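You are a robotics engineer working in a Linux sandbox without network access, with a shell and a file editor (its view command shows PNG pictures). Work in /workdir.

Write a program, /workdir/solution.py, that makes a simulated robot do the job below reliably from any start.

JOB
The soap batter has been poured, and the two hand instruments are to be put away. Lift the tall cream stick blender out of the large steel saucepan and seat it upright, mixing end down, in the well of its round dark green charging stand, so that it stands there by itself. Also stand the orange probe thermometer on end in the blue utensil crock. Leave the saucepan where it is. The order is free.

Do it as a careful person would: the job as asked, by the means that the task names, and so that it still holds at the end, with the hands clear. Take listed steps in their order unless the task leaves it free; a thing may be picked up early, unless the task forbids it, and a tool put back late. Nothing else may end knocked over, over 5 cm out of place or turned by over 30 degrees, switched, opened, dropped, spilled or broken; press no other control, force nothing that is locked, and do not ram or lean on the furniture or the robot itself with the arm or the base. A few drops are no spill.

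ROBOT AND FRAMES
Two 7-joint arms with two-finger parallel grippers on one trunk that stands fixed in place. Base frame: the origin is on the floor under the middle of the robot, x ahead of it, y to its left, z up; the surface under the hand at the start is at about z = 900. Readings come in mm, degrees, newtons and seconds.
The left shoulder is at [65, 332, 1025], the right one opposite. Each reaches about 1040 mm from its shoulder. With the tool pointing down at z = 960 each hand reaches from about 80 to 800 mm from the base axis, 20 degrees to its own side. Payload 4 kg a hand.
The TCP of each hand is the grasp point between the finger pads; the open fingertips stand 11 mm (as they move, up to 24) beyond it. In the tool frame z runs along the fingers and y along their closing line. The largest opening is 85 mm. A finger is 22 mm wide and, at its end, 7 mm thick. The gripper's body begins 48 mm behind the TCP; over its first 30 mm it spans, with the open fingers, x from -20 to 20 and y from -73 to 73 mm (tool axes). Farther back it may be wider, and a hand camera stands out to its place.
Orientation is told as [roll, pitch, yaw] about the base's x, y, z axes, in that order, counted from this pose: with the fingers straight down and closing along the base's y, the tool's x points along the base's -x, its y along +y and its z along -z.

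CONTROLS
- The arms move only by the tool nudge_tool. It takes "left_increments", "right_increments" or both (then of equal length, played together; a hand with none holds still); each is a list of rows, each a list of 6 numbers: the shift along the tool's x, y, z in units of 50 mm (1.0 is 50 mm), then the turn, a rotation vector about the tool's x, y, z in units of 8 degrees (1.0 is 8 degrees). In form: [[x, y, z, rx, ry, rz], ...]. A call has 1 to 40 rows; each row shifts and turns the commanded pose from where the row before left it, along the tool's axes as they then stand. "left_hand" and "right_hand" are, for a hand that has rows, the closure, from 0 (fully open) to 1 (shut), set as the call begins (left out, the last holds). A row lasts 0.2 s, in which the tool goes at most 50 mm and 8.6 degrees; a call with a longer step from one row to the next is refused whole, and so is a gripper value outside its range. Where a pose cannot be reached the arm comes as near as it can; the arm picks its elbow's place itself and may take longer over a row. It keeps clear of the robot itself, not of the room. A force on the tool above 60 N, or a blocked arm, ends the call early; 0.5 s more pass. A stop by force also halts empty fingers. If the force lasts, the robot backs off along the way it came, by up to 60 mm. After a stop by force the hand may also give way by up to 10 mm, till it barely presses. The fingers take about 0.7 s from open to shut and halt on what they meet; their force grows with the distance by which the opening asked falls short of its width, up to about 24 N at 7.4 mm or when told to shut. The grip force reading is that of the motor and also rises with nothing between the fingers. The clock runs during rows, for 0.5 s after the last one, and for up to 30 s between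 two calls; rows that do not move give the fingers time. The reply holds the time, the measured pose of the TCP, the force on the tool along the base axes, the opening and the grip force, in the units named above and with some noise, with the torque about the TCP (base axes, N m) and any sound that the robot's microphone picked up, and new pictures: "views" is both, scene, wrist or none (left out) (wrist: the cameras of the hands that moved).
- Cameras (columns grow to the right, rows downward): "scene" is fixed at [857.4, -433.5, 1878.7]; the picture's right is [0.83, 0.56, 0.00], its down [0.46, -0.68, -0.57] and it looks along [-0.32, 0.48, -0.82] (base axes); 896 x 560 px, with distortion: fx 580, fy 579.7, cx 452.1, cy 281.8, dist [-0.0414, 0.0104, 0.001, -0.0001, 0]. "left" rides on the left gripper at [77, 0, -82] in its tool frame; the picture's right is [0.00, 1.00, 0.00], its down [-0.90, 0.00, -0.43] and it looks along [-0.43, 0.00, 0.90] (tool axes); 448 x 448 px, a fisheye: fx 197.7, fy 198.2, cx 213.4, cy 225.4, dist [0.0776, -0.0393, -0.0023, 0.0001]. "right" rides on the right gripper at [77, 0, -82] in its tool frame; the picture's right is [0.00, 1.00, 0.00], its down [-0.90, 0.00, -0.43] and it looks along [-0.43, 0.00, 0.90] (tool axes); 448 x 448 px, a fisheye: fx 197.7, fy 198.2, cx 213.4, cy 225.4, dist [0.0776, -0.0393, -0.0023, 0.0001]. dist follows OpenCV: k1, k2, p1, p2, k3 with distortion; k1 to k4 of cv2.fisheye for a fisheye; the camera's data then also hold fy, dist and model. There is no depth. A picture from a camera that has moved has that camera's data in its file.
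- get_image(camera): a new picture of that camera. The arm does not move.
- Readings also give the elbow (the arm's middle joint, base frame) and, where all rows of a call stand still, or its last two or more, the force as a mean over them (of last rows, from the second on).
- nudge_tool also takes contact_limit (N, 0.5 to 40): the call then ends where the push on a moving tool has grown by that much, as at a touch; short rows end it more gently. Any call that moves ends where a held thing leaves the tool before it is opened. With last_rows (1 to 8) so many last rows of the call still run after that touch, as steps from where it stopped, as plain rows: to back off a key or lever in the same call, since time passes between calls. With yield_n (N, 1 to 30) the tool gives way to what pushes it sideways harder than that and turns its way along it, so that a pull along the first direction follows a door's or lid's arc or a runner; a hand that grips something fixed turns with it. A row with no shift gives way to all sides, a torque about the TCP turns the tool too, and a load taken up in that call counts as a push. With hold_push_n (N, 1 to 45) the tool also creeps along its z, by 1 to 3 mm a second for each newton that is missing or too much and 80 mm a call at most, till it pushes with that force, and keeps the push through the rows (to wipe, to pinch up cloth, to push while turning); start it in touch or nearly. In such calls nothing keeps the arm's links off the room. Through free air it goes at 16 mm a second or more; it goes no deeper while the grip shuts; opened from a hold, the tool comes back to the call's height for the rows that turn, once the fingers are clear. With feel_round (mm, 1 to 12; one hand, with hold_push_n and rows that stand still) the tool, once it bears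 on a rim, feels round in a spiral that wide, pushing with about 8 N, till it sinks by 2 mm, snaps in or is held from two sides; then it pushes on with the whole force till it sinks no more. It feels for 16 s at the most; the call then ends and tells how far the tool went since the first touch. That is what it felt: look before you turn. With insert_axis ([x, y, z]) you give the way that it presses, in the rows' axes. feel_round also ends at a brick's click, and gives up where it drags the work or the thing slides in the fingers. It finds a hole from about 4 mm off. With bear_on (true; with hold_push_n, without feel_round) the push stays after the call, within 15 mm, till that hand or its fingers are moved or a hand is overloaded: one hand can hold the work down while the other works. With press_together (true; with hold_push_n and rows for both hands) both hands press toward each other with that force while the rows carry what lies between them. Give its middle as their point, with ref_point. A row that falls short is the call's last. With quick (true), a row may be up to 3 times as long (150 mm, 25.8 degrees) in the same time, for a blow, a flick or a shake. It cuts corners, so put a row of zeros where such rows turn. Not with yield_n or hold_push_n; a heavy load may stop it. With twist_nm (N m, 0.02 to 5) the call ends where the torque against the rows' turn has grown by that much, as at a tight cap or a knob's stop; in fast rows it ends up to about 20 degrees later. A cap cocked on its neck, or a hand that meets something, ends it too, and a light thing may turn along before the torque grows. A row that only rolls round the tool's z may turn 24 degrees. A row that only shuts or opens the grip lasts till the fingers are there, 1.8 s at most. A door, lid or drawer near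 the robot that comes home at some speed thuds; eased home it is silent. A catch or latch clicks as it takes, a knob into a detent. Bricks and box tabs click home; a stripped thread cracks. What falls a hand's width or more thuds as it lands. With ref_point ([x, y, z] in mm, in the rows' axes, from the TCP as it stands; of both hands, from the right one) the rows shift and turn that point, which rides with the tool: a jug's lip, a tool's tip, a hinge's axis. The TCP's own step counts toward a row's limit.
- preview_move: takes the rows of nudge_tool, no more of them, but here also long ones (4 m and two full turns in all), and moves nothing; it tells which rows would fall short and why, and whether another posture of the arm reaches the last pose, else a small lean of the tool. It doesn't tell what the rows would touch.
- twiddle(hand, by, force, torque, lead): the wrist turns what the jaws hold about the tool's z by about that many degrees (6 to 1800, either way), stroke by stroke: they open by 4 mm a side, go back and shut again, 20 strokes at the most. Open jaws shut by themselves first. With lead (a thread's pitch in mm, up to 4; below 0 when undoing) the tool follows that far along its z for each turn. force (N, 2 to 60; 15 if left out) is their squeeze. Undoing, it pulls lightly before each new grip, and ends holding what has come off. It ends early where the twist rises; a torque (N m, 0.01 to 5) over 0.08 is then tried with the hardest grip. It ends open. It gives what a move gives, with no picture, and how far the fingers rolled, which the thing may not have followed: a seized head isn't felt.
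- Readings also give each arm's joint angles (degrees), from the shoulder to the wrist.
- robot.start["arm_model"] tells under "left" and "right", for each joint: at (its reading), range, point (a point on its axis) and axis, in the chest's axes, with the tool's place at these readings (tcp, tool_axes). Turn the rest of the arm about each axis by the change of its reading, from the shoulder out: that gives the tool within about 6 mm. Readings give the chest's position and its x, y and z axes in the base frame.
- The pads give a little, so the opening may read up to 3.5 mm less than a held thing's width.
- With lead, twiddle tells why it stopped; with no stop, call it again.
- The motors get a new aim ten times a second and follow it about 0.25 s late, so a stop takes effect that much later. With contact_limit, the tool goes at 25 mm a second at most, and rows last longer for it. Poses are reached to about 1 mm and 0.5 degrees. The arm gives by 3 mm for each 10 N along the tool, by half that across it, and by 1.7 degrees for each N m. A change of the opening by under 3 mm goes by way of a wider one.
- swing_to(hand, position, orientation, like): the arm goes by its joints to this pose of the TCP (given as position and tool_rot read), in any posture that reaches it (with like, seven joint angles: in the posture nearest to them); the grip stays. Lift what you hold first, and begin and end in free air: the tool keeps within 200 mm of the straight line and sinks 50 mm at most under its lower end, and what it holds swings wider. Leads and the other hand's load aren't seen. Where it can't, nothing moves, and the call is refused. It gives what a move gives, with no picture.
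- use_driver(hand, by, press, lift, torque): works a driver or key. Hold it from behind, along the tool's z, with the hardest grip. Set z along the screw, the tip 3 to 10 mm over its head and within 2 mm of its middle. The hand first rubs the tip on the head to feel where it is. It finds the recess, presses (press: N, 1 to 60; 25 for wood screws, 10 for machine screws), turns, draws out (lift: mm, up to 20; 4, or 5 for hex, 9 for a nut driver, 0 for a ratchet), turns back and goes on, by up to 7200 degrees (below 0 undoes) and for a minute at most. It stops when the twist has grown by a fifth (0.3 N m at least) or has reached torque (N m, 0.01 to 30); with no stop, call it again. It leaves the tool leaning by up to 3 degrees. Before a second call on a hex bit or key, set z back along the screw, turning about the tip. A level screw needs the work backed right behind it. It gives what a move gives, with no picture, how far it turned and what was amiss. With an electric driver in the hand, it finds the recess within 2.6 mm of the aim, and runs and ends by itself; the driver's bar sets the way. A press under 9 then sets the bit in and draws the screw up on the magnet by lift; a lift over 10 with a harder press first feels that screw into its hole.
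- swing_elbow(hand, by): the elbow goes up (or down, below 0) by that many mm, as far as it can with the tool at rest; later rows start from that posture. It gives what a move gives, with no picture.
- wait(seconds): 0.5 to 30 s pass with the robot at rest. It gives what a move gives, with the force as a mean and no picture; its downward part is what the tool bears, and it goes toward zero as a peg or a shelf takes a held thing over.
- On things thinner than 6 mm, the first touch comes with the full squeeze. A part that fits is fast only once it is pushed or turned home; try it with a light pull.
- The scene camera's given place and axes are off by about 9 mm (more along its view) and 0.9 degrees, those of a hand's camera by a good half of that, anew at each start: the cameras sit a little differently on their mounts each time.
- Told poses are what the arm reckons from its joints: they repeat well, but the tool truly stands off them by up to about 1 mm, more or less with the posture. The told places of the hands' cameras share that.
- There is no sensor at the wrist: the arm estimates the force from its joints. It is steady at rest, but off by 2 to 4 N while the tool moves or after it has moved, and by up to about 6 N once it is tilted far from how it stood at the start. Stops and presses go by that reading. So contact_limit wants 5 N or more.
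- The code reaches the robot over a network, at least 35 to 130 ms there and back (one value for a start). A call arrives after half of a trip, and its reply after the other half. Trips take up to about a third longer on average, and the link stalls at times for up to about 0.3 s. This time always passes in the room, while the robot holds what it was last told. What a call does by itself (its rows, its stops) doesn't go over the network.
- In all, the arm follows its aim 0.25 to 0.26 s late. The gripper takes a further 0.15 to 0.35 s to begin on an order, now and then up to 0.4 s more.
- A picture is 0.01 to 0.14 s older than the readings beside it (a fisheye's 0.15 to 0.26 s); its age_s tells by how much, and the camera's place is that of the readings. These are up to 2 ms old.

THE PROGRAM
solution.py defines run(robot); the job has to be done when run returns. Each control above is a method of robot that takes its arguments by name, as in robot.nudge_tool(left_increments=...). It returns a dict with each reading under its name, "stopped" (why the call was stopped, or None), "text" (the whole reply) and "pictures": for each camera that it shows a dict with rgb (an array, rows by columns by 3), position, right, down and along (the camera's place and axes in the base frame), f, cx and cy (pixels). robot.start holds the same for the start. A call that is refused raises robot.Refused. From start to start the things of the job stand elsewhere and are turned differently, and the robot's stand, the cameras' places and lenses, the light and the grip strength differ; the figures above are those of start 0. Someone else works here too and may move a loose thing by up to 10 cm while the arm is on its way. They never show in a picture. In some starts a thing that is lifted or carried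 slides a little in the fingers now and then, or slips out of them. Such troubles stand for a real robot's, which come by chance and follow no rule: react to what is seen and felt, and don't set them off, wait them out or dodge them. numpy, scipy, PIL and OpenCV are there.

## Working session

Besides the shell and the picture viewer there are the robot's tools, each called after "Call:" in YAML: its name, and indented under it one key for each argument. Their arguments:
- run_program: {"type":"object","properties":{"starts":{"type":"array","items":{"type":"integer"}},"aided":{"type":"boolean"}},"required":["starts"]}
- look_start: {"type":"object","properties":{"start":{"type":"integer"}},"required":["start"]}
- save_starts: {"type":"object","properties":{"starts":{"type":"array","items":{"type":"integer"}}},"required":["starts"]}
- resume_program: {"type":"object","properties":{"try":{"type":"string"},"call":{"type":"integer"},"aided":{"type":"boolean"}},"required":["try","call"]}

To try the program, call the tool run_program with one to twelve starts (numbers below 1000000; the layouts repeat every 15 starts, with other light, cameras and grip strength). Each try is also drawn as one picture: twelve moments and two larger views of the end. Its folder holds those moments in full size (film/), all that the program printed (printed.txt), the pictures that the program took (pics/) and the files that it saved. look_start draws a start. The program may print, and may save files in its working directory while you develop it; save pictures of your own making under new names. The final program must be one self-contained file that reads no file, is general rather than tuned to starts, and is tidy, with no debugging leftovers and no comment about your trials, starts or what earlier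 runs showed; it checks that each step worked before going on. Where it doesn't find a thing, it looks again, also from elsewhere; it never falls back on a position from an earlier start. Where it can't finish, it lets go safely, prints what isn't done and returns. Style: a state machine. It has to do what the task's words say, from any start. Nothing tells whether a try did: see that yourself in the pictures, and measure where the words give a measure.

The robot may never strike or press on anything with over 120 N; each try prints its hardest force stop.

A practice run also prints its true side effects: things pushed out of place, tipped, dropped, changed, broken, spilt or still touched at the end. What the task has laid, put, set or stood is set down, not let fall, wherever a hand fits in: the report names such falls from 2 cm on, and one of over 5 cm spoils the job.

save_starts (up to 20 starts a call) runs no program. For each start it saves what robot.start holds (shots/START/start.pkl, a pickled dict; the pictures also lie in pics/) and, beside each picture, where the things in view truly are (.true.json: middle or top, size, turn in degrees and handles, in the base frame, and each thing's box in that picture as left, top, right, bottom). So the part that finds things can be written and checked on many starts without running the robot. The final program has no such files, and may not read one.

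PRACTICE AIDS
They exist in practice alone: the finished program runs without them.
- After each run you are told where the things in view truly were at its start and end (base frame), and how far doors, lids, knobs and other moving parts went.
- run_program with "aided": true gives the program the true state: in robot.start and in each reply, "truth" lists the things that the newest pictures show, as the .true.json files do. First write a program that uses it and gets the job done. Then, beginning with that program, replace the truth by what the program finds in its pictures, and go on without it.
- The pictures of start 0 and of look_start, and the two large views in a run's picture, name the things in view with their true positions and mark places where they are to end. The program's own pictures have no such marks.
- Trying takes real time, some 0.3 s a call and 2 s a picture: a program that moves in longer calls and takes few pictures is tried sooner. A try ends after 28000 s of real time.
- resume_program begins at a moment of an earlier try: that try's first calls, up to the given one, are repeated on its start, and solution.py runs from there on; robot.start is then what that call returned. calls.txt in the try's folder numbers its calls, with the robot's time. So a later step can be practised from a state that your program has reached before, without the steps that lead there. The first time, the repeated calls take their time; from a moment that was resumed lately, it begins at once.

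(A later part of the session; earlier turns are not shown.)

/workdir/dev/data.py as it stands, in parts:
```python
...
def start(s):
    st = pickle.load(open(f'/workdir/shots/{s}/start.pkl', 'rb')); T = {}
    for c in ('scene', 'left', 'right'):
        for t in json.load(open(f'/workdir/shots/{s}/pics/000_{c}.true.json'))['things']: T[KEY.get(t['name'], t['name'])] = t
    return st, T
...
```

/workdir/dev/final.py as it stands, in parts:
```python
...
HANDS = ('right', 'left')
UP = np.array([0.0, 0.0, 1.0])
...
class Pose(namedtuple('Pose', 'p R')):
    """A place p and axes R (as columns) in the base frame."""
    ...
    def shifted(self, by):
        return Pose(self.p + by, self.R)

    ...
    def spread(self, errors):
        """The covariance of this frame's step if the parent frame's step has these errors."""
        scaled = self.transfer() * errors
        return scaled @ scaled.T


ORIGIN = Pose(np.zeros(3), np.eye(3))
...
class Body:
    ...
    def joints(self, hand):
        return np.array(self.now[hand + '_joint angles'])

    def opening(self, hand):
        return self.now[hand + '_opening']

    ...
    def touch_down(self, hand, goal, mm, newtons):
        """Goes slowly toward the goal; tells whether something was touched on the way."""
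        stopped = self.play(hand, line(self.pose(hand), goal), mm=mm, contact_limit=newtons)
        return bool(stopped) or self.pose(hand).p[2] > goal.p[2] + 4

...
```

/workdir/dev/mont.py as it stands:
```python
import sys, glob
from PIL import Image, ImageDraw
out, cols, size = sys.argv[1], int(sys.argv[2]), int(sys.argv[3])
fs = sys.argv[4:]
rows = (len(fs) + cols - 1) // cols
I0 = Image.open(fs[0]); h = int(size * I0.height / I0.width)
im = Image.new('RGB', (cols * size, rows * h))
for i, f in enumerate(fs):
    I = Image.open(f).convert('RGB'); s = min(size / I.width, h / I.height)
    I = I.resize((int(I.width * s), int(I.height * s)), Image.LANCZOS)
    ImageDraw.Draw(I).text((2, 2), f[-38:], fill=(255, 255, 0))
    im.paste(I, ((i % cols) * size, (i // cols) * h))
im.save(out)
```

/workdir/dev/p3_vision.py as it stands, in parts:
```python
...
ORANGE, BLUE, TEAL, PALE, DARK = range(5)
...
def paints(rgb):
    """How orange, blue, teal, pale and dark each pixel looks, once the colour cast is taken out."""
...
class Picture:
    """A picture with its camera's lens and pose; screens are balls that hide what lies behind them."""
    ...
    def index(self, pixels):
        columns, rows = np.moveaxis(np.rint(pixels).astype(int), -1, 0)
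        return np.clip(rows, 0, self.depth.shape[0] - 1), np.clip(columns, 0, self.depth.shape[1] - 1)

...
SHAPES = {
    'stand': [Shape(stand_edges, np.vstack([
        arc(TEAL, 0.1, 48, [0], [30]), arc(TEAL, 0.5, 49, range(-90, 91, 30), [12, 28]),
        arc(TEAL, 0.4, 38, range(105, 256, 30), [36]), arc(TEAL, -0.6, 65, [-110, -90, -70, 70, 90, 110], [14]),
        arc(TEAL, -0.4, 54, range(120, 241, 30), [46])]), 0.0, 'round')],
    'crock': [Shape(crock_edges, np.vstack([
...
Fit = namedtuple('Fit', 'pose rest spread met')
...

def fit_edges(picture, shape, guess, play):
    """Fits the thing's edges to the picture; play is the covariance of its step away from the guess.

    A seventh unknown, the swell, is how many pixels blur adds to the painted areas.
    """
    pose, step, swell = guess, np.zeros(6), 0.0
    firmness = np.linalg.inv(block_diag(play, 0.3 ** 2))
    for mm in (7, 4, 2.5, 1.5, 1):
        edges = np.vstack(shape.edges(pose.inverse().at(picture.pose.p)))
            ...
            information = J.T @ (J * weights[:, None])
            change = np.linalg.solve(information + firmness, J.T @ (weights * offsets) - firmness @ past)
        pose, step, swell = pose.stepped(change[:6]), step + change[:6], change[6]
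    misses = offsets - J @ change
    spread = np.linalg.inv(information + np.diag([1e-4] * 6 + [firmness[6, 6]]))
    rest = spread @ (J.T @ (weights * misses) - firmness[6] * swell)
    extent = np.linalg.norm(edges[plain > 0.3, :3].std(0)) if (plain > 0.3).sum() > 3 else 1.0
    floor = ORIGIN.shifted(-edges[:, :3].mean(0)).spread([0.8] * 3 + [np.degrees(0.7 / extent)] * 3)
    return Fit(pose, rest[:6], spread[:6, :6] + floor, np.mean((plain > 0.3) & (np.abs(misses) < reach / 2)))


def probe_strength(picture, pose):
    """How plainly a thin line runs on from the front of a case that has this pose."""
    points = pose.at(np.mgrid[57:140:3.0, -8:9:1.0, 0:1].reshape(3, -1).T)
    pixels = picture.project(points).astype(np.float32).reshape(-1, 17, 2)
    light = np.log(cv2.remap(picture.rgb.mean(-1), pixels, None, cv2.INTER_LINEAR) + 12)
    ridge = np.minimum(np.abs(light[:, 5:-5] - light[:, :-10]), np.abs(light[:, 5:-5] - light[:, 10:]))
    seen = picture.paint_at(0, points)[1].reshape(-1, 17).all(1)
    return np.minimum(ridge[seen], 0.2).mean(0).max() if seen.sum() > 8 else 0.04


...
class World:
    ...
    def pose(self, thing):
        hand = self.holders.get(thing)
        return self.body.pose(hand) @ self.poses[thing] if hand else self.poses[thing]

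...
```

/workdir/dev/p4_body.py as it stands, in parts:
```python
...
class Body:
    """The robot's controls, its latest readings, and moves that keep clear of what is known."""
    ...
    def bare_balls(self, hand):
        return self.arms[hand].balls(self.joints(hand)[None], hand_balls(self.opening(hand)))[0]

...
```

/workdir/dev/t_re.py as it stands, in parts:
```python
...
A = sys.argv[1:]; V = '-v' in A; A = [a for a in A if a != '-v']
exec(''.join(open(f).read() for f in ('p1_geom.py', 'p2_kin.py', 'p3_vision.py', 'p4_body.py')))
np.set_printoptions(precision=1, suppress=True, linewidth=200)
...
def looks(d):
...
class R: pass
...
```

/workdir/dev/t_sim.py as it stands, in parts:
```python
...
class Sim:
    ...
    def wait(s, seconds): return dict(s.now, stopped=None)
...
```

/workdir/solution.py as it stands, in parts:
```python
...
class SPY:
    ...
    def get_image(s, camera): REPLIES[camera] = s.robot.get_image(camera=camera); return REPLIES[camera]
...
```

```bash
cd /workdir/runs; cut -c1-200 014_start110/trace.txt | sed -n 1,62p; echo; grep -n -A9 "stand_thermometer" 014_start108/trace.txt | cut -c1-200
```

```text
0 take_stock  
      look 1 stE[ 3 -5  0] crE[ 2 -4  0] blE[ 3 -5  3] thE[ 3 -4 -1] | R!st0 st:s 0.79/1 st:r 0.77/6 R!cr0 cr:l 0.86/2 cr:r 0.79/8 cr:s 0.44/3 R!bl0 bl:s 0.80/1 R!th0 th:s 0.88/0
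1 reach_thermometer  
16 grip_thermometer right (30, 1, 0)
      look 17 stE[ 0 -2  0] crE[ 0 -2  0] blE[ 1 -2  2] thE[ 0 -1  0] | st:s 0.71/2 st:r 0.65/2 cr:s 0.47/2 bl:s 0.84/0 th:r 1.05/2 th:s 0.67/3
      look 22 stE[ 0 -1  0] crE[ 0 -2  0] blE[ 1 -3  3] thE[ 1 -1  0] | st:r 0.73/1 st:s 0.67/2 cr:s 0.55/2 bl:s 0.82/0 th:r 1.11/2 th:s 0.55/1
      look 26 stE[ 0 -1  0] crE[ 0 -2  0] blE[ 1 -3  3] thE[ 1 -2  0] | st:s 0.65/2 cr:s 0.52/2 bl:s 0.82/0 th:r 1.04/1 th:s 0.81/1
30 lift_thermometer right (30, 1, 0)
      look 35 stE[ 0 -1  0] crE[ 0 -2  0] blE[ 1 -3  3] thE[ 1 -2 -1] | st:r 0.56/0 th:r 0.65/1
35 carry_thermometer right (30, 1, 0)
44 stand_thermometer right (0, 4.5)
      look 45 stE[ 0 -2  0] crE[ 1 -3  0] blE[ 1 -2  1] thE[0 1 0] | st:s 0.81/3 st:r 0.70/2 cr:l 0.78/3 cr:s 0.51/1 bl:s 0.84/0 bl:l 0.41/4 th:s 0.91/2 th:r 0.72/2
      look 51 stE[ 0 -2  0] crE[ 1 -3  0] blE[ 0 -2  1] thE[0 1 0] | st:r 0.69/3 cr:l 0.78/2 bl:l 0.58/3 th:r 0.78/1 th:l 0.54/1
      look 57 stE[ 0 -2  0] crE[ 2 -3  0] blE[ 0 -2  1] thE[0 0 0] | st:r 0.64/3 cr:l 0.78/1 bl:l 0.57/2 th:r 0.79/0 th:l 0.73/2
      touch True [-0.4 -0.3 32.5]
59 recover right (0, 4.5)
      look 64 stE[ 0 -2  0] crE[ 2 -4  0] blE[ 0 -2  1] thE[1 0 0] | st:s 0.82/2 st:r 0.69/2 cr:l 0.78/1 cr:s 0.43/2 bl:s 0.82/0 bl:l 0.59/2 th:s 0.83/1 th:r 0.82/1
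64 carry_thermometer right (0, 4.5)
64 stand_thermometer right (0, 4.5)
      look 67 stE[ 0 -2  0] crE[ 2 -4  0] blE[ 0 -2  1] thE[ 1  0 -1] | st:s 0.80/2 st:r 0.69/2 cr:l 0.79/1 cr:s 0.48/1 bl:s 0.81/0 bl:l 0.44/1 th:s 0.91/0 th:r 0.82/1
      look 73 stE[ 0 -2  0] crE[ 2 -4  0] blE[-1 -2  1] thE[0 0 0] | st:r 0.64/2 cr:l 0.79/1 bl:l 0.57/1 th:r 0.72/0 th:l 0.50/0
      look 80 stE[ 0 -1  0] crE[ 1 -3  0] blE[-1 -1  1] thE[ 0 -1 -2] | st:r 0.59/3 cr:l 0.79/1 cr:r 0.26/11 bl:l 0.57/1 th:l 0.78/2 th:r 0.76/1
      touch True [ 0.5 -1.6 31.5]
82 recover right (0, 4.5)
      look 87 stE[ 0 -1  0] crE[ 1 -3  0] blE[-1 -1  1] thE[ 0 -1 -1] | st:s 0.79/2 st:r 0.70/2 cr:l 0.79/1 cr:s 0.43/1 bl:s 0.80/0 bl:l 0.56/1 th:s 1.00/1 th:r 0.79/0
87 carry_thermometer right (0, 4.5)
91 stand_thermometer right (0, -4.5)
      look 92 stE[ 0 -1  0] crE[ 1 -3  0] blE[-1 -1  1] thE[ 1 -1 -1] | st:s 0.75/1 st:r 0.64/3 cr:l 0.79/1 cr:s 0.43/0 bl:s 0.81/0 bl:l 0.57/1 th:s 1.00/1 th:r 0.73/1
      look 98 stE[ 0 -1  0] crE[ 1 -3  0] blE[-2 -1  1] thE[ 1 -1 -1] | st:r 0.64/2 cr:l 0.79/1 cr:r 0.47/7 bl:l 0.60/1 th:r 0.79/0 th:l 0.50/0
      look 104 stE[ 0 -1  1] crE[ 1 -3  0] blE[-2 -1  0] thE[ 0 -1 -1] | st:r 0.60/4 cr:r 0.84/6 cr:l 0.78/1 bl:l 0.49/1 th:l 0.60/5 th:r 0.60/1
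      touch True [ 0.2  0.1 12.4]
109 release right (0, -4.5)
113 take_stock right (0, -4.5)
      look 114 stE[ 0 -1  0] crE[ 0 -2  0] blE[-2 -2  1] thE[-106  189 -100] | st:s 0.80/1 st:r 0.64/3 cr:r 0.84/1 cr:l 0.81/1 cr:s 0.42/11 bl:s 0.82/0 bl:l 0.54/1 bl:r 0.33/5 R!th2 th:s 0.55/1
114 reach_blender right 
141 grip_blender left 
      look 142 stE[ 0 -1  0] crE[ 0 -2 -1] blE[-2 -1  0] | st:s 0.80/1 cr:s 0.42/9 bl:s 0.82/0 bl:l 0.73/4
      look 146 stE[ 0 -1  0] crE[ 0 -2 -1] blE[-2 -1  0] | bl:l 0.41/1
      look 149 stE[ 0 -1  0] crE[ 0 -2 -1] blE[-2 -1  0] |
149 recover left 
153 take_stock left 
      look 154 stE[0 0 0] crE[0 2 0] blE[-1  0  0] | st:r 0.85/0 st:s 0.78/2 cr:r 0.85/2 cr:s 0.40/4 bl:s 0.81/0 bl:l 0.71/1 bl:r 0.61/0
154 reach_blender left 
164 grip_blender left 
      look 165 stE[0 0 0] crE[0 2 0] blE[-1  0  0] | st:s 0.76/1 cr:s 0.43/3 bl:s 0.80/0 bl:l 0.69/1
      look 169 stE[0 0 0] crE[0 2 0] blE[-1  0  0] | bl:l 0.46/1
      look 172 stE[0 0 0] crE[0 2 0] blE[-1  0  0] |
172 recover left 
176 take_stock left 
      look 178 stE[0 0 0] crE[0 2 0] blE[-1 -1  0] | st:r 0.89/1 st:s 0.76/2 cr:r 0.88/1 cr:s 0.43/4 bl:s 0.83/0 bl:l 0.68/0 bl:r 0.47/5
178 reach_blender left 
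187 grip_blender left 
      look 188 stE[0 0 0] crE[0 2 0] blE[-1  0  0] | st:s 0.79/1 cr:s 0.41/3 bl:s 0.84/0 bl:l 0.72/0
      look 192 stE[0 0 0] crE[0 2 0] blE[-1  0  0] | bl:l 0.52/1
      look 195 stE[0 0 0] crE[0 2 0] blE[14  3 -3] | R!bl0 bl:l 0.40/1
195 recover left 
199 take_stock left 
      look 200 stE[0 0 0] crE[1 1 0] blE[ 0 -1  0] | st:r 0.82/0 st:s 0.77/2 cr:r 0.95/0 cr:s 0.43/4 bl:s 0.83/11 bl:l 0.64/6 bl:r 0.44/11
200 reach_blender left 
205 grip_blender left 
      look 206 stE[0 0 0] crE[1 2 0] blE[0 0 0] | st:s 0.80/1 cr:s 0.42/3 bl:s 0.81/1 bl:l 0.70/1
      look 210 stE[0 0 0] crE[1 2 0] blE[ 0 -1  0] | bl:l 0.43/1

11:50 stand_thermometer right (0, 4.5)
12-      look 51 stE[ 1 -1  0] crE[ 1 -1  0] blE[1 1 1] thE[0 1 0] | st:s 0.86/0 st:r 0.41/2 cr:s 0.66/21 cr:l 0.35/2 bl:s 0.72/0 bl:r 0.53/1 bl:l 0.42/1 th:r 0.82/0 th:s 0.76/1
13-      look 57 stE[ 1 -1  0] crE[ 0 -1  0] blE[0 0 1] thE[1 1 0] | st:r 0.48/1 cr:l 0.46/0 bl:l 0.56/0 th:r 0.82/0 th:l 0.42/2
14-      look 63 stE[ 1 -2  0] crE[ 0 -2  0] blE[0 0 2] thE[5 1 1] | cr:l 0.52/0 cr:r 0.30/19 bl:l 0.49/0 th:r 0.79/0 th:l 0.51/24
15-      touch True [ 0.6  0.2 12.9]
16-68 release right (0, 4.5)
17-72 take_stock right (0, 4.5)
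18-      look 73 stE[ 1 -2  0] crE[ 0 -2  0] blE[0 0 2] thE[ 258 -106  -91] | st:s 0.84/0 st:r 0.70/2 cr:s 0.63/16 cr:r 0.63/5 cr:l 0.47/1 bl:r 0.86/1 bl:s 0.82/0 bl:l 0.53/0 R!th1 th:r 0.53/0
19-73 reach_blender right 
20-89 grip_blender left 
```

View /workdir/runs/014_start110/film.png

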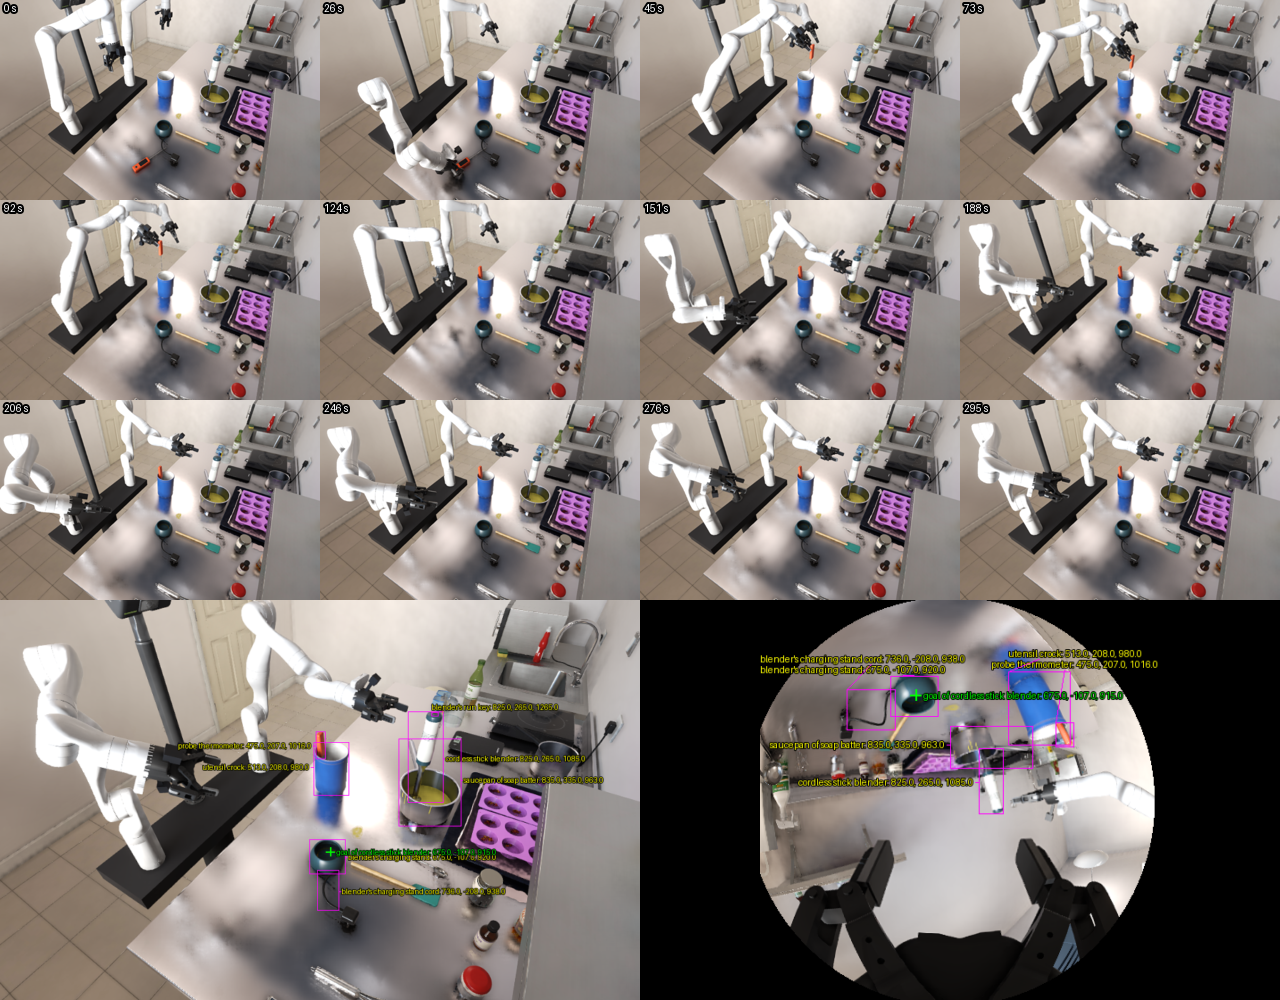

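```bash
cd /workdir/dev; grep -n "contact_limit\|stopped" ../runs/014_start110/calls.txt | cut -c1-260 | head -12; cat > /tmp/q.py <<'EOF'
import sys; sys.argv=['x']
exec(open('t_re.py').read())
fs=[]
for d in ('014_start110','014_start109','014_start108'):
    L = list(looks(d))
    idx = [i for i,e in enumerate(L) if 'grip_blender' in e['before']][0]
    fs += [L[i]['files']['left'] for i in (idx, idx+1, idx+2)]
import os; os.system('python3 mont.py /tmp/m.png 3 400 ' + ' '.join(fs))
EOF
python3 - < /tmp/q.py
```

```text
(no output)
```

View /tmp/m.png

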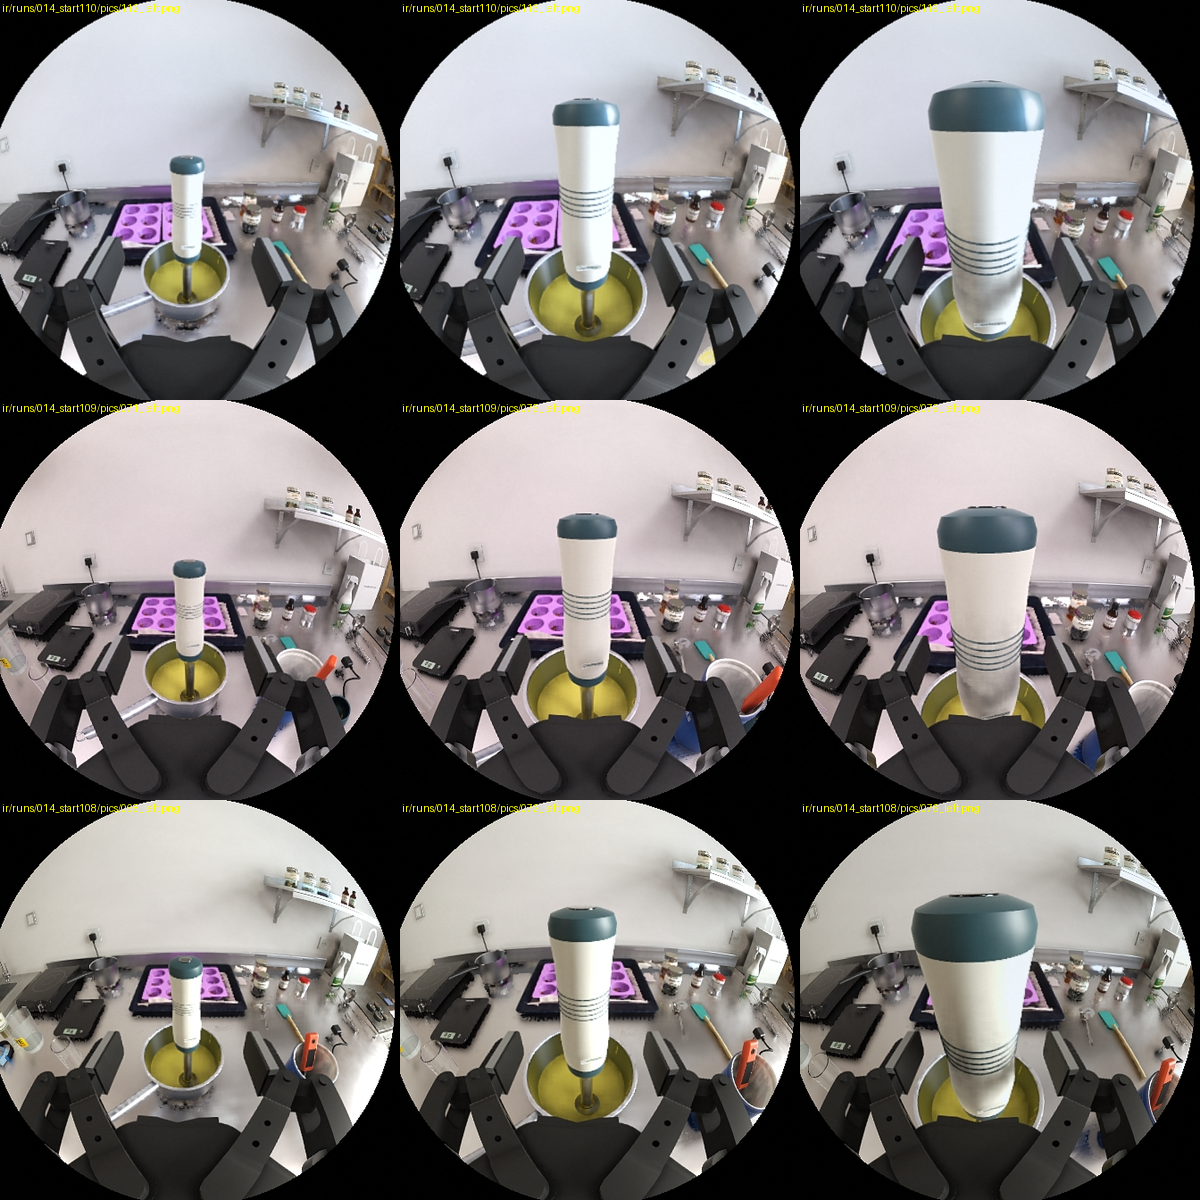

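```bash
cd /workdir/dev; cat > t_edge.py <<'EOF'
"""edge_view(run, look index, camera, thing): fit from the logged pose, overlay and per-edge numbers."""
import sys; sys.argv = ['x']
exec(open('t_re.py').read())
src = open('p3_vision.py').read(); i = src.index('def fit_edges'); j = src.index('def probe_strength')
DEBUG = {}
exec(src[i:j].replace("    return Fit(", "    DEBUG.update(edges=edges, misses=misses, plain=plain, pull=pull, pixels=pixels, normals=normals, reach=reach, swell=swell)\n    return Fit("))
def edge_view(e, cam, thing, zoom=2, shape=0):
    r = R(); r.start = data.start(0)[0]; body = Body(r); body.now = e['now']
    P = {k: Pose(*v) for k, v in e['poses'].items()}
    pic = Picture(e['pics'][cam], P[cam], np.vstack([body.bare_balls(h) for h in HANDS]))
    g = body.pose(e['holders'][thing]) @ P[thing] if e['holders'].get(thing) else P[thing]
    fit = fit_edges(pic, SHAPES[thing][shape], g, ORIGIN.spread([10, 10, 6, 1, 1, 1]))
    if not fit: return pic, None, None
    im = cv2.resize(e['pics'][cam]['rgb'], None, fx=zoom, fy=zoom, interpolation=cv2.INTER_CUBIC)
    for p, pl, m in zip(DEBUG['pixels'], DEBUG['plain'], DEBUG['misses']):
        cv2.circle(im, tuple(((p + .5) * zoom).astype(int).tolist()), 2, (255, 0, 0) if pl < .3 else (255, 255, 0) if abs(m) > DEBUG['reach'] / 2 else (0, 255, 0), -1)
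    return pic, fit, im
EOF
cat > /tmp/q.py <<'EOF'
exec(open('t_edge.py').read())
ims=[]
for d in ('014_start110','014_start109'):
    L = list(looks(d))
    idx = [i for i,e in enumerate(L) if 'grip_blender' in e['before']][0]
    for i in (idx+1, idx+2):
        pic, fit, im = edge_view(L[i], 'left', 'blender')
        print(d, i, fit.met, DEBUG['reach'], [(float(z), round(float(p),1), round(float(m),1)) for z,p,m in zip(DEBUG['edges'][:,2], DEBUG['plain'], DEBUG['misses'])][::2])
        ims.append(np.vstack([im[140:800, 270:570], cv2.resize((pic.paints[TEAL]*255).astype(np.uint8), None, fx=2, fy=2)[140:400, 270:570, None].repeat(3,2)]))
Image.fromarray(np.hstack(ims)).save('/tmp/m.png')
EOF
python3 - < /tmp/q.py; sed -n 36,48p ../runs/014_start110/calls.txt | cut -c1-250
```

```text
014_start110 18 0.6842105263157895 2.0 [(344.5, 1.0, 0.5), (344.5, 0.8, 0.2), (344.5, 1.0, -0.0), (344.5, 1.0, -0.2), (344.5, 0.0, -2.5), (344.5, 1.0, -0.1), (350.0, 0.0, -1.6), (347.0, 1.0, -0.0), (353.0, 1.0, 0.0), (199.5, 1.0, -0.2), (199.5, 1.0, 0.1), (199.5, 0.9, 0.6), (199.5, 0.7, 0.1), (199.5, 0.5, -1.3), (185.5, 0.9, 0.0), (185.5, 1.0, -0.1), (190.0, 0.0, -1.9), (196.0, 0.0, -2.4), (193.0, 0.0, -1.9)]
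014_start110 19 0.5185185185185185 2.301698595783755 [(344.5, 1.0, -0.0), (344.5, 0.7, -0.2), (344.5, 1.0, -0.0), (344.5, 1.0, -0.0), (344.5, 1.0, 0.0), (344.5, 1.0, 1.0), (350.0, 0.0, -1.5), (347.0, 1.0, 0.7), (353.0, 1.0, -0.6), (199.5, 0.0, -1.8), (199.5, 0.0, -1.7), (193.0, 0.0, -1.9), (190.0, 0.0, -1.7), (196.0, 0.0, -1.7)]
014_start109 10 0.7837837837837838 2.0 [(344.5, 1.0, 0.0), (344.5, 1.0, 0.1), (344.5, 1.0, -0.1), (344.5, 1.0, 0.1), (344.5, 1.0, 0.2), (344.5, 1.0, -0.0), (350.0, 1.0, 0.5), (347.0, 1.0, 0.1), (353.0, 1.0, -0.3), (199.5, 1.0, -0.1), (199.5, 1.0, 0.1), (199.5, 1.0, 0.1), (199.5, 1.0, -0.1), (185.5, 0.0, -1.9), (185.5, 1.0, 0.3), (185.5, 1.0, 0.1), (193.0, 0.0, -1.9), (190.0, 0.0, -1.9), (196.0, 0.0, -1.9)]
014_start109 11 0.875 2.8324945473610392 [(344.5, 1.0, 0.0), (344.5, 1.0, 0.1), (344.5, 1.0, 0.0), (344.5, 1.0, 0.0), (344.5, 1.0, 0.0), (347.0, 0.0, -0.6), (353.0, 0.0, -2.3), (350.0, 1.0, 0.8)]
36 51.4 s get_image
37 55.8 s nudge_tool
38 57.0 s wait
39 57.1 s get_image
40 57.2 s get_image
41 59.2 s nudge_tool
42 60.4 s wait
43 63.4 s nudge_tool
44 64.5 s wait
45 64.6 s get_image
46 64.8 s get_image
47 64.9 s get_image
48 67.1 s wait
```

View /tmp/m.png

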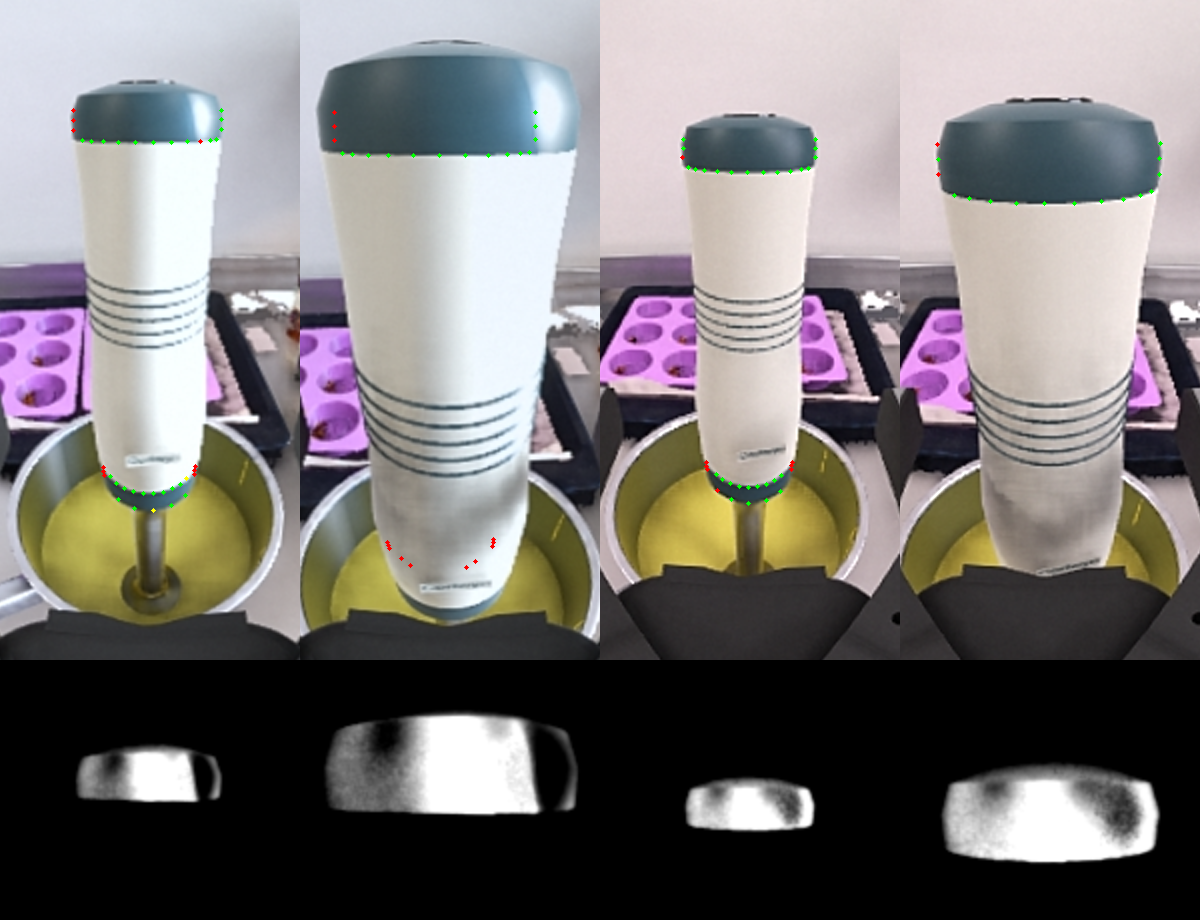

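```bash
cd /workdir/dev; cat final.py > ../solution.py; cat >> ../solution.py <<'EOF'

def run(robot):
    np.set_printoptions(precision=1, suppress=True)
    b = Body.__new__(Body); b.robot = robot; b.now = robot.wait(seconds=1.0); h = 'right'
    def show(t): print(t, b.pose(h).p, b.now[h + '_contact_force'], b.now[h + '_ft_torque'], b.joints(h), b.now['stopped'])
    show('rest'); goal = b.pose(h).shifted(-32 * UP)
    for i in range(3):
        b.touch_down(h, goal, 2, 6); show('down'); b.now = robot.wait(seconds=1.0); show('rest')
EOF
```

```text
(no output)
```

Call:
resume_program:
  try: "014_start110"
  call: 40

```text
start 110: the program ran to its end; ended at 69 s after 7 calls; force stops 0; side effects: thermometer is still touched; picture: runs/015_start110/film.png
truly, at the start (base frame, mm): cordless stick blender middle [825.0, 265.0, 1085.0], turned -90.0 degrees; blender's charging stand middle [675.0, -107.0, 920.0], turned -90.0 degrees; probe thermometer middle [713.0, -316.0, 909.0], turned -112.0 degrees; utensil crock middle [513.0, 208.0, 980.0], turned -107.0 degrees; saucepan of soap batter middle [835.0, 335.0, 963.0], turned -90.0 degrees
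truly, at the end (base frame, mm): cordless stick blender middle [825.0, 265.0, 1085.0], turned -90.0 degrees; blender's charging stand middle [675.0, -107.0, 920.0], turned -90.0 degrees; probe thermometer middle [552.0, 205.0, 1036.0], turned -2.0 degrees; utensil crock middle [513.0, 208.0, 980.0], turned -107.0 degrees; saucepan of soap batter middle [835.0, 335.0, 963.0], turned -90.0 degrees; thermometer's on/off key middle [552.0, 205.0, 1125.0], slid to -0.0 (shut 0.0, open 2.0); blender's run key middle [825.0, 265.0, 1265.0], slid to -0.0 (shut 0.0, open 2.0)
truly, parts that move: blender's run key slides from 0 (shut) to 2 (open) mm: -0 at the start, -0 to -0 on the way, -0 at the end; thermometer's on/off key slides from 0 (shut) to 2 (open) mm: -0 at the start, -0 to -0 on the way, -0 at the end
rest [ 541.2  204.7 1122. ] [3.6, 1.0, 0.0] [-0.16, 0.43, -0.29] [68.1 39.5  3.5 59.1 52.3 64.2 97.8] None
down [ 540.7  204.6 1121.9] [3.8, 1.4, 2.0] [-0.22, 0.53, -0.3] [68.4 39.4  3.7 59.6 52.7 64.  97.2] stopped in row 5 (right hand): the force on the tool changed by as much as was asked; the commanded pose now lies on the row's line, as far along as the tool got
rest [ 540.8  204.6 1121.9] [3.7, 1.7, 1.5] [-0.24, 0.53, -0.32] [68.4 39.4  3.7 59.6 52.7 64.  97.2] None
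down [ 540.5  204.6 1122. ] [3.1, 0.4, 1.4] [-0.14, 0.34, -0.15] [68.4 39.5  3.6 59.4 52.7 64.2 97.3] stopped in row 5 (right hand): the force on the tool changed by as much as was asked; the commanded pose now lies on the row's line, as far along as the tool got
rest [ 540.7  204.4 1122.2] [3.1, 1.0, 0.6] [-0.2, 0.16, -0.32] [68.  39.5  3.2 58.9 52.1 64.5 98. ] None
down [ 540.5  204.8 1122.2] [3.4, 1.5, 0.7] [-0.2, 0.26, -0.32] [68.1 39.5  3.3 59.  52.3 64.4 97.8] stopped in row 6 (right hand): the force on the tool changed by as much as was asked; the commanded pose now lies on the row's line, as far along as the tool got
rest [ 540.5  204.7 1122.2] [3.2, 1.8, 0.3] [-0.18, 0.28, -0.32] [68.1 39.5  3.3 59.  52.2 64.4 97.8] None
```

```bash
cd /workdir/runs/014_start110/pics; ls | sed -n 30,60p | grep png | tr '\n' ' '; python3 - <<'EOF'
from PIL import Image
a=Image.open('/workdir/runs/015_start110/film.png'); print(a.size)
l=Image.open('039_left.png').convert('RGB'); r=Image.open('040_right.png').convert('RGB')
im=Image.new('RGB',(1280,1040)); im.paste(a.crop((0,a.height-400,1280,a.height)),(0,0)); im.paste(l.resize((640,640),Image.LANCZOS),(0,400)); im.paste(r.resize((640,640),Image.LANCZOS),(640,400)); im.save('/tmp/m.png')
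EOF
```

```text
036_left.png 037_right.png 041_right.png 042_left.png 046_right.png 047_left.png 053_scene.png 054_left.png 055_right.png 057_scene.png 058_left.png 059_right.png 063_right.png 064_left.png 068_right.png 069_left.png (1280, 1000)Traceback (most recent call last):
  File "<stdin>", line 3, in <module>
    fp = builtins.open(filename, "rb")
FileNotFoundError: [Errno 2] No such file or directory: '039_left.png'
```

View /tmp/m.png

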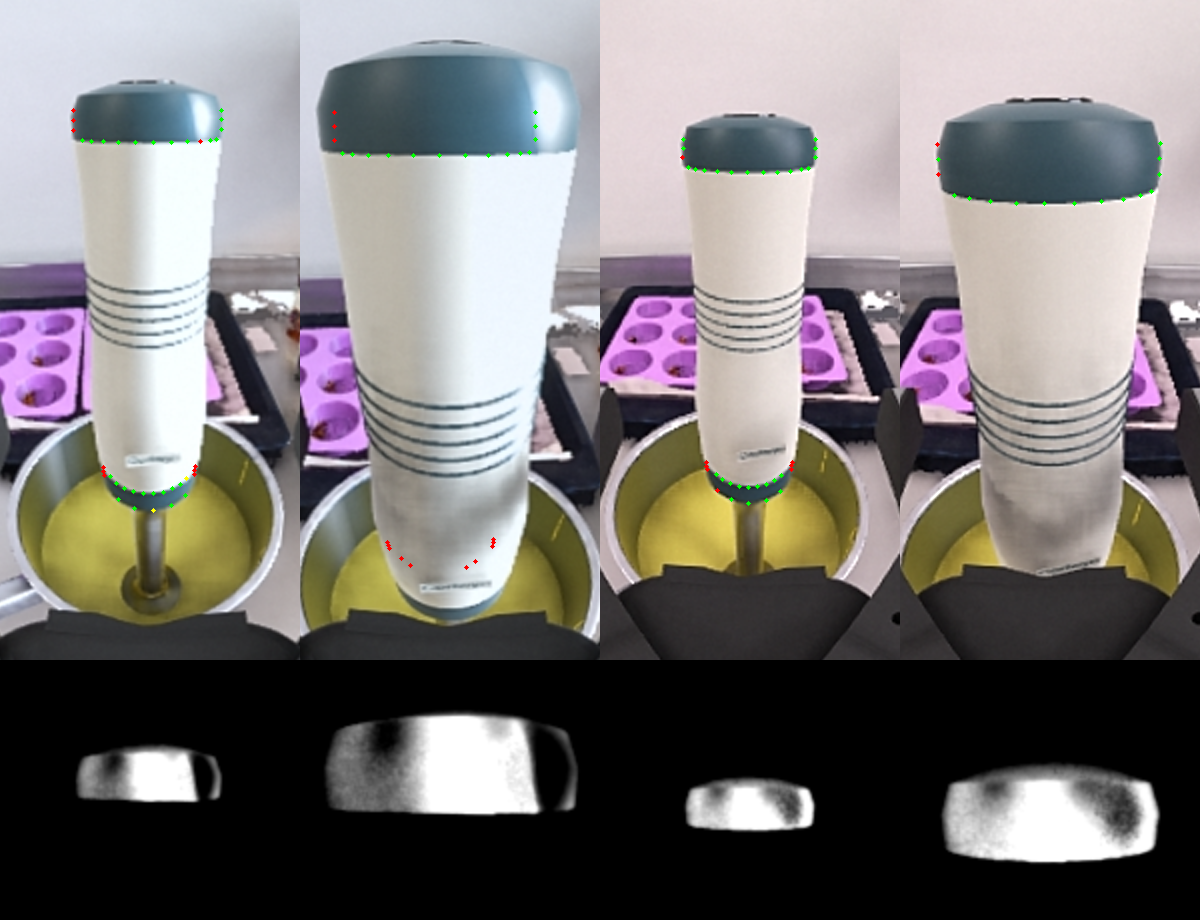

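```bash
cd /workdir/runs/014_start110/pics; python3 - <<'EOF'
from PIL import Image
a=Image.open('/workdir/runs/015_start110/film.png')
l=Image.open('042_left.png').convert('RGB'); r=Image.open('041_right.png').convert('RGB')
im=Image.new('RGB',(1280,1040)); im.paste(a.crop((0,a.height-400,1280,a.height)),(0,0)); im.paste(l.resize((640,640),Image.LANCZOS),(0,400)); im.paste(r.resize((640,640),Image.LANCZOS),(640,400)); im.save('/tmp/m.png')
EOF
```

```text
(no output)
```

View /tmp/m.png

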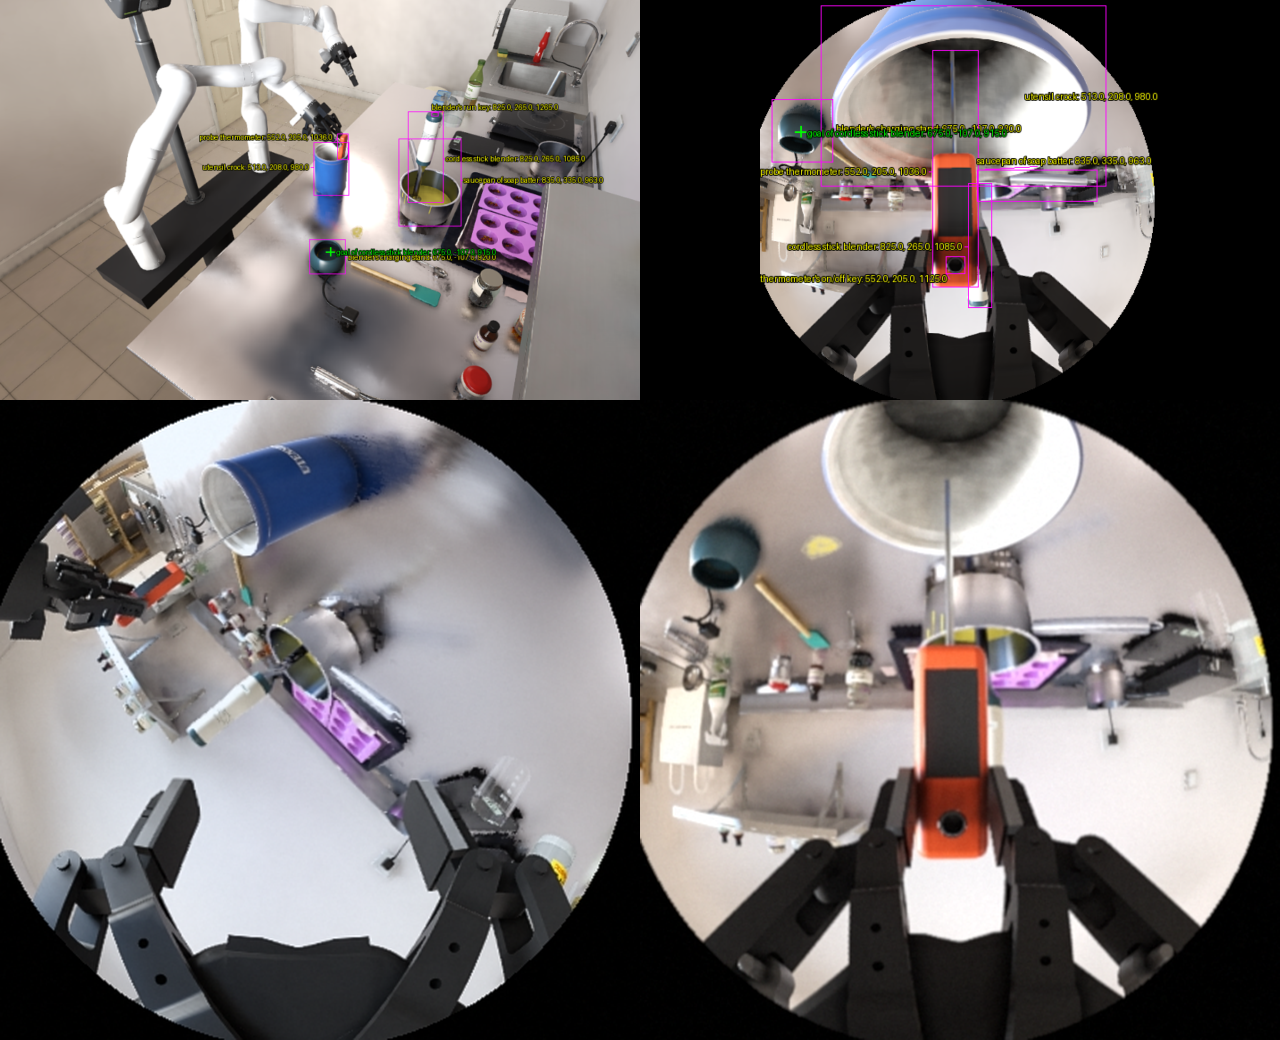

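```bash
cd /workdir/dev; cat final.py > ../solution.py; cat >> ../solution.py <<'EOF'

def run(robot):
    np.set_printoptions(precision=1, suppress=True)
    b = Body.__new__(Body); b.robot = robot; b.now = robot.wait(seconds=1.0); h = 'right'
    def show(t): print(t, b.pose(h).p, b.now[h + '_contact_force'], b.now[h + '_ft_torque'], b.joints(h), b.opening(h), (b.now['stopped'] or '')[:20])
    show('rest'); start = b.pose(h)
    for i in range(1, 6):
        b.touch_down(h, start.shifted(-3 * i * UP), 2, 25); show('down')
    robot.get_image(camera='right')
EOF
```

```text
(no output)
```

Call:
resume_program:
  try: "014_start110"
  call: 40

```text
start 110: the program ran to its end; ended at 69 s after 7 calls; force stops 0; side effects: thermometer is still touched; picture: runs/016_start110/film.png
truly, at the start (base frame, mm): cordless stick blender middle [825.0, 265.0, 1085.0], turned -90.0 degrees; blender's charging stand middle [675.0, -107.0, 920.0], turned -90.0 degrees; probe thermometer middle [713.0, -316.0, 909.0], turned -112.0 degrees; utensil crock middle [513.0, 208.0, 980.0], turned -107.0 degrees; saucepan of soap batter middle [835.0, 335.0, 963.0], turned -90.0 degrees
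truly, at the end (base frame, mm): cordless stick blender middle [825.0, 265.0, 1085.0], turned -90.0 degrees; blender's charging stand middle [675.0, -107.0, 920.0], turned -90.0 degrees; probe thermometer middle [561.0, 204.0, 1034.0], turned 164.0 degrees; utensil crock middle [516.0, 208.0, 982.0], turned -107.0 degrees; saucepan of soap batter middle [835.0, 335.0, 963.0], turned -90.0 degrees; thermometer's on/off key middle [549.0, 205.0, 1122.0], slid to -0.0 (shut 0.0, open 2.0); blender's run key middle [825.0, 265.0, 1265.0], slid to -0.0 (shut 0.0, open 2.0)
truly, parts that move: thermometer's on/off key slides from 0 (shut) to 2 (open) mm: -0 at the start, -0 to -0 on the way, -0 at the end; blender's run key slides from 0 (shut) to 2 (open) mm: -0 at the start, -0 to -0 on the way, -0 at the end
rest [ 541.3  204.7 1122. ] [3.6, 1.0, 0.0] [-0.16, 0.43, -0.29] [68.1 39.5  3.5 59.1 52.3 64.2 97.8] 32.0 
down [ 541.   204.7 1121.9] [3.4, 1.3, 4.2] [-0.25, 0.45, -0.33] [68.3 39.5  3.6 59.4 52.6 64.1 97.4] 32.0 
down [ 540.7  204.5 1121.7] [2.8, 1.5, 10.9] [-0.35, 0.32, -0.35] [68.5 39.4  3.8 60.  53.1 63.7 96.6] 32.0 
down [ 541.3  204.6 1121.9] [2.0, 0.9, 18.4] [-0.42, 0.04, -0.24] [68.2 39.5  3.6 59.4 52.6 64.  97.2] 32.0 
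down [ 540.2  205.5 1120.4] [-0.4, 1.6, 30.1] [-0.52, -0.15, -0.26] [68.5 39.3  3.8 60.4 53.4 63.2 96. ] 32.4 
down [ 540.6  204.9 1109.2] [-0.9, 1.2, 31.4] [-0.54, -0.1, -0.22] [68.1 39.7  3.4 61.  52.9 62.7 96.2] 32.4
```

```bash
cd /workdir/dev; cat > /tmp/q.py <<'EOF'
import sys; sys.argv=['x']
exec(open('t_re.py').read())
L = list(looks('014_start108'))
idx = [i for i,e in enumerate(L) if 'stand_thermometer' in e['before']][0]
fs=[L[i]['files'][c] for c in ('left','right') for i in (idx+1, idx+2, idx+3)]
import os; os.system('python3 mont.py /tmp/m.png 3 440 ' + ' '.join(fs))
for i in range(idx, idx+4):
    e=L[i]; print(e['now']['right_position'], e['now']['right_contact_force'], e['truth']['thermometer']['centre'], e['truth']['crock']['centre'], e['truth']['thermometer'].get('size'))
print(e['truth']['crock'])
EOF
python3 - < /tmp/q.py
```

```text
[668.4, 37.1, 1284.3] [1.2, -1.3, -2.7] [679.0, 37.0, 1201.0] [640.0, 39.0, 980.0] [213.0, 32.0, 18.0]
[667.7, 36.9, 1208.8] [1.3, -1.1, -1.2] [679.0, 36.0, 1125.0] [640.0, 39.0, 980.0] [213.0, 32.0, 18.0]
[666.2, 38.1, 1118.6] [1.2, -3.1, -2.8] [678.0, 38.0, 1035.0] [640.0, 39.0, 980.0] [213.0, 32.0, 18.0]
[579.2, 35.3, 1184.4] [0.8, -1.3, -2.4] [645.0, 35.0, 1000.0] [640.0, 39.0, 980.0] [213.0, 32.0, 18.0]
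{'name': 'utensil crock', 'centre': [640.0, 39.0, 980.0], 'size': [125.0, 122.0, 160.0], 'yaw': -73.0, 'tilt': 0, 'foot_top_z': [900.0, 1060.0]}
```

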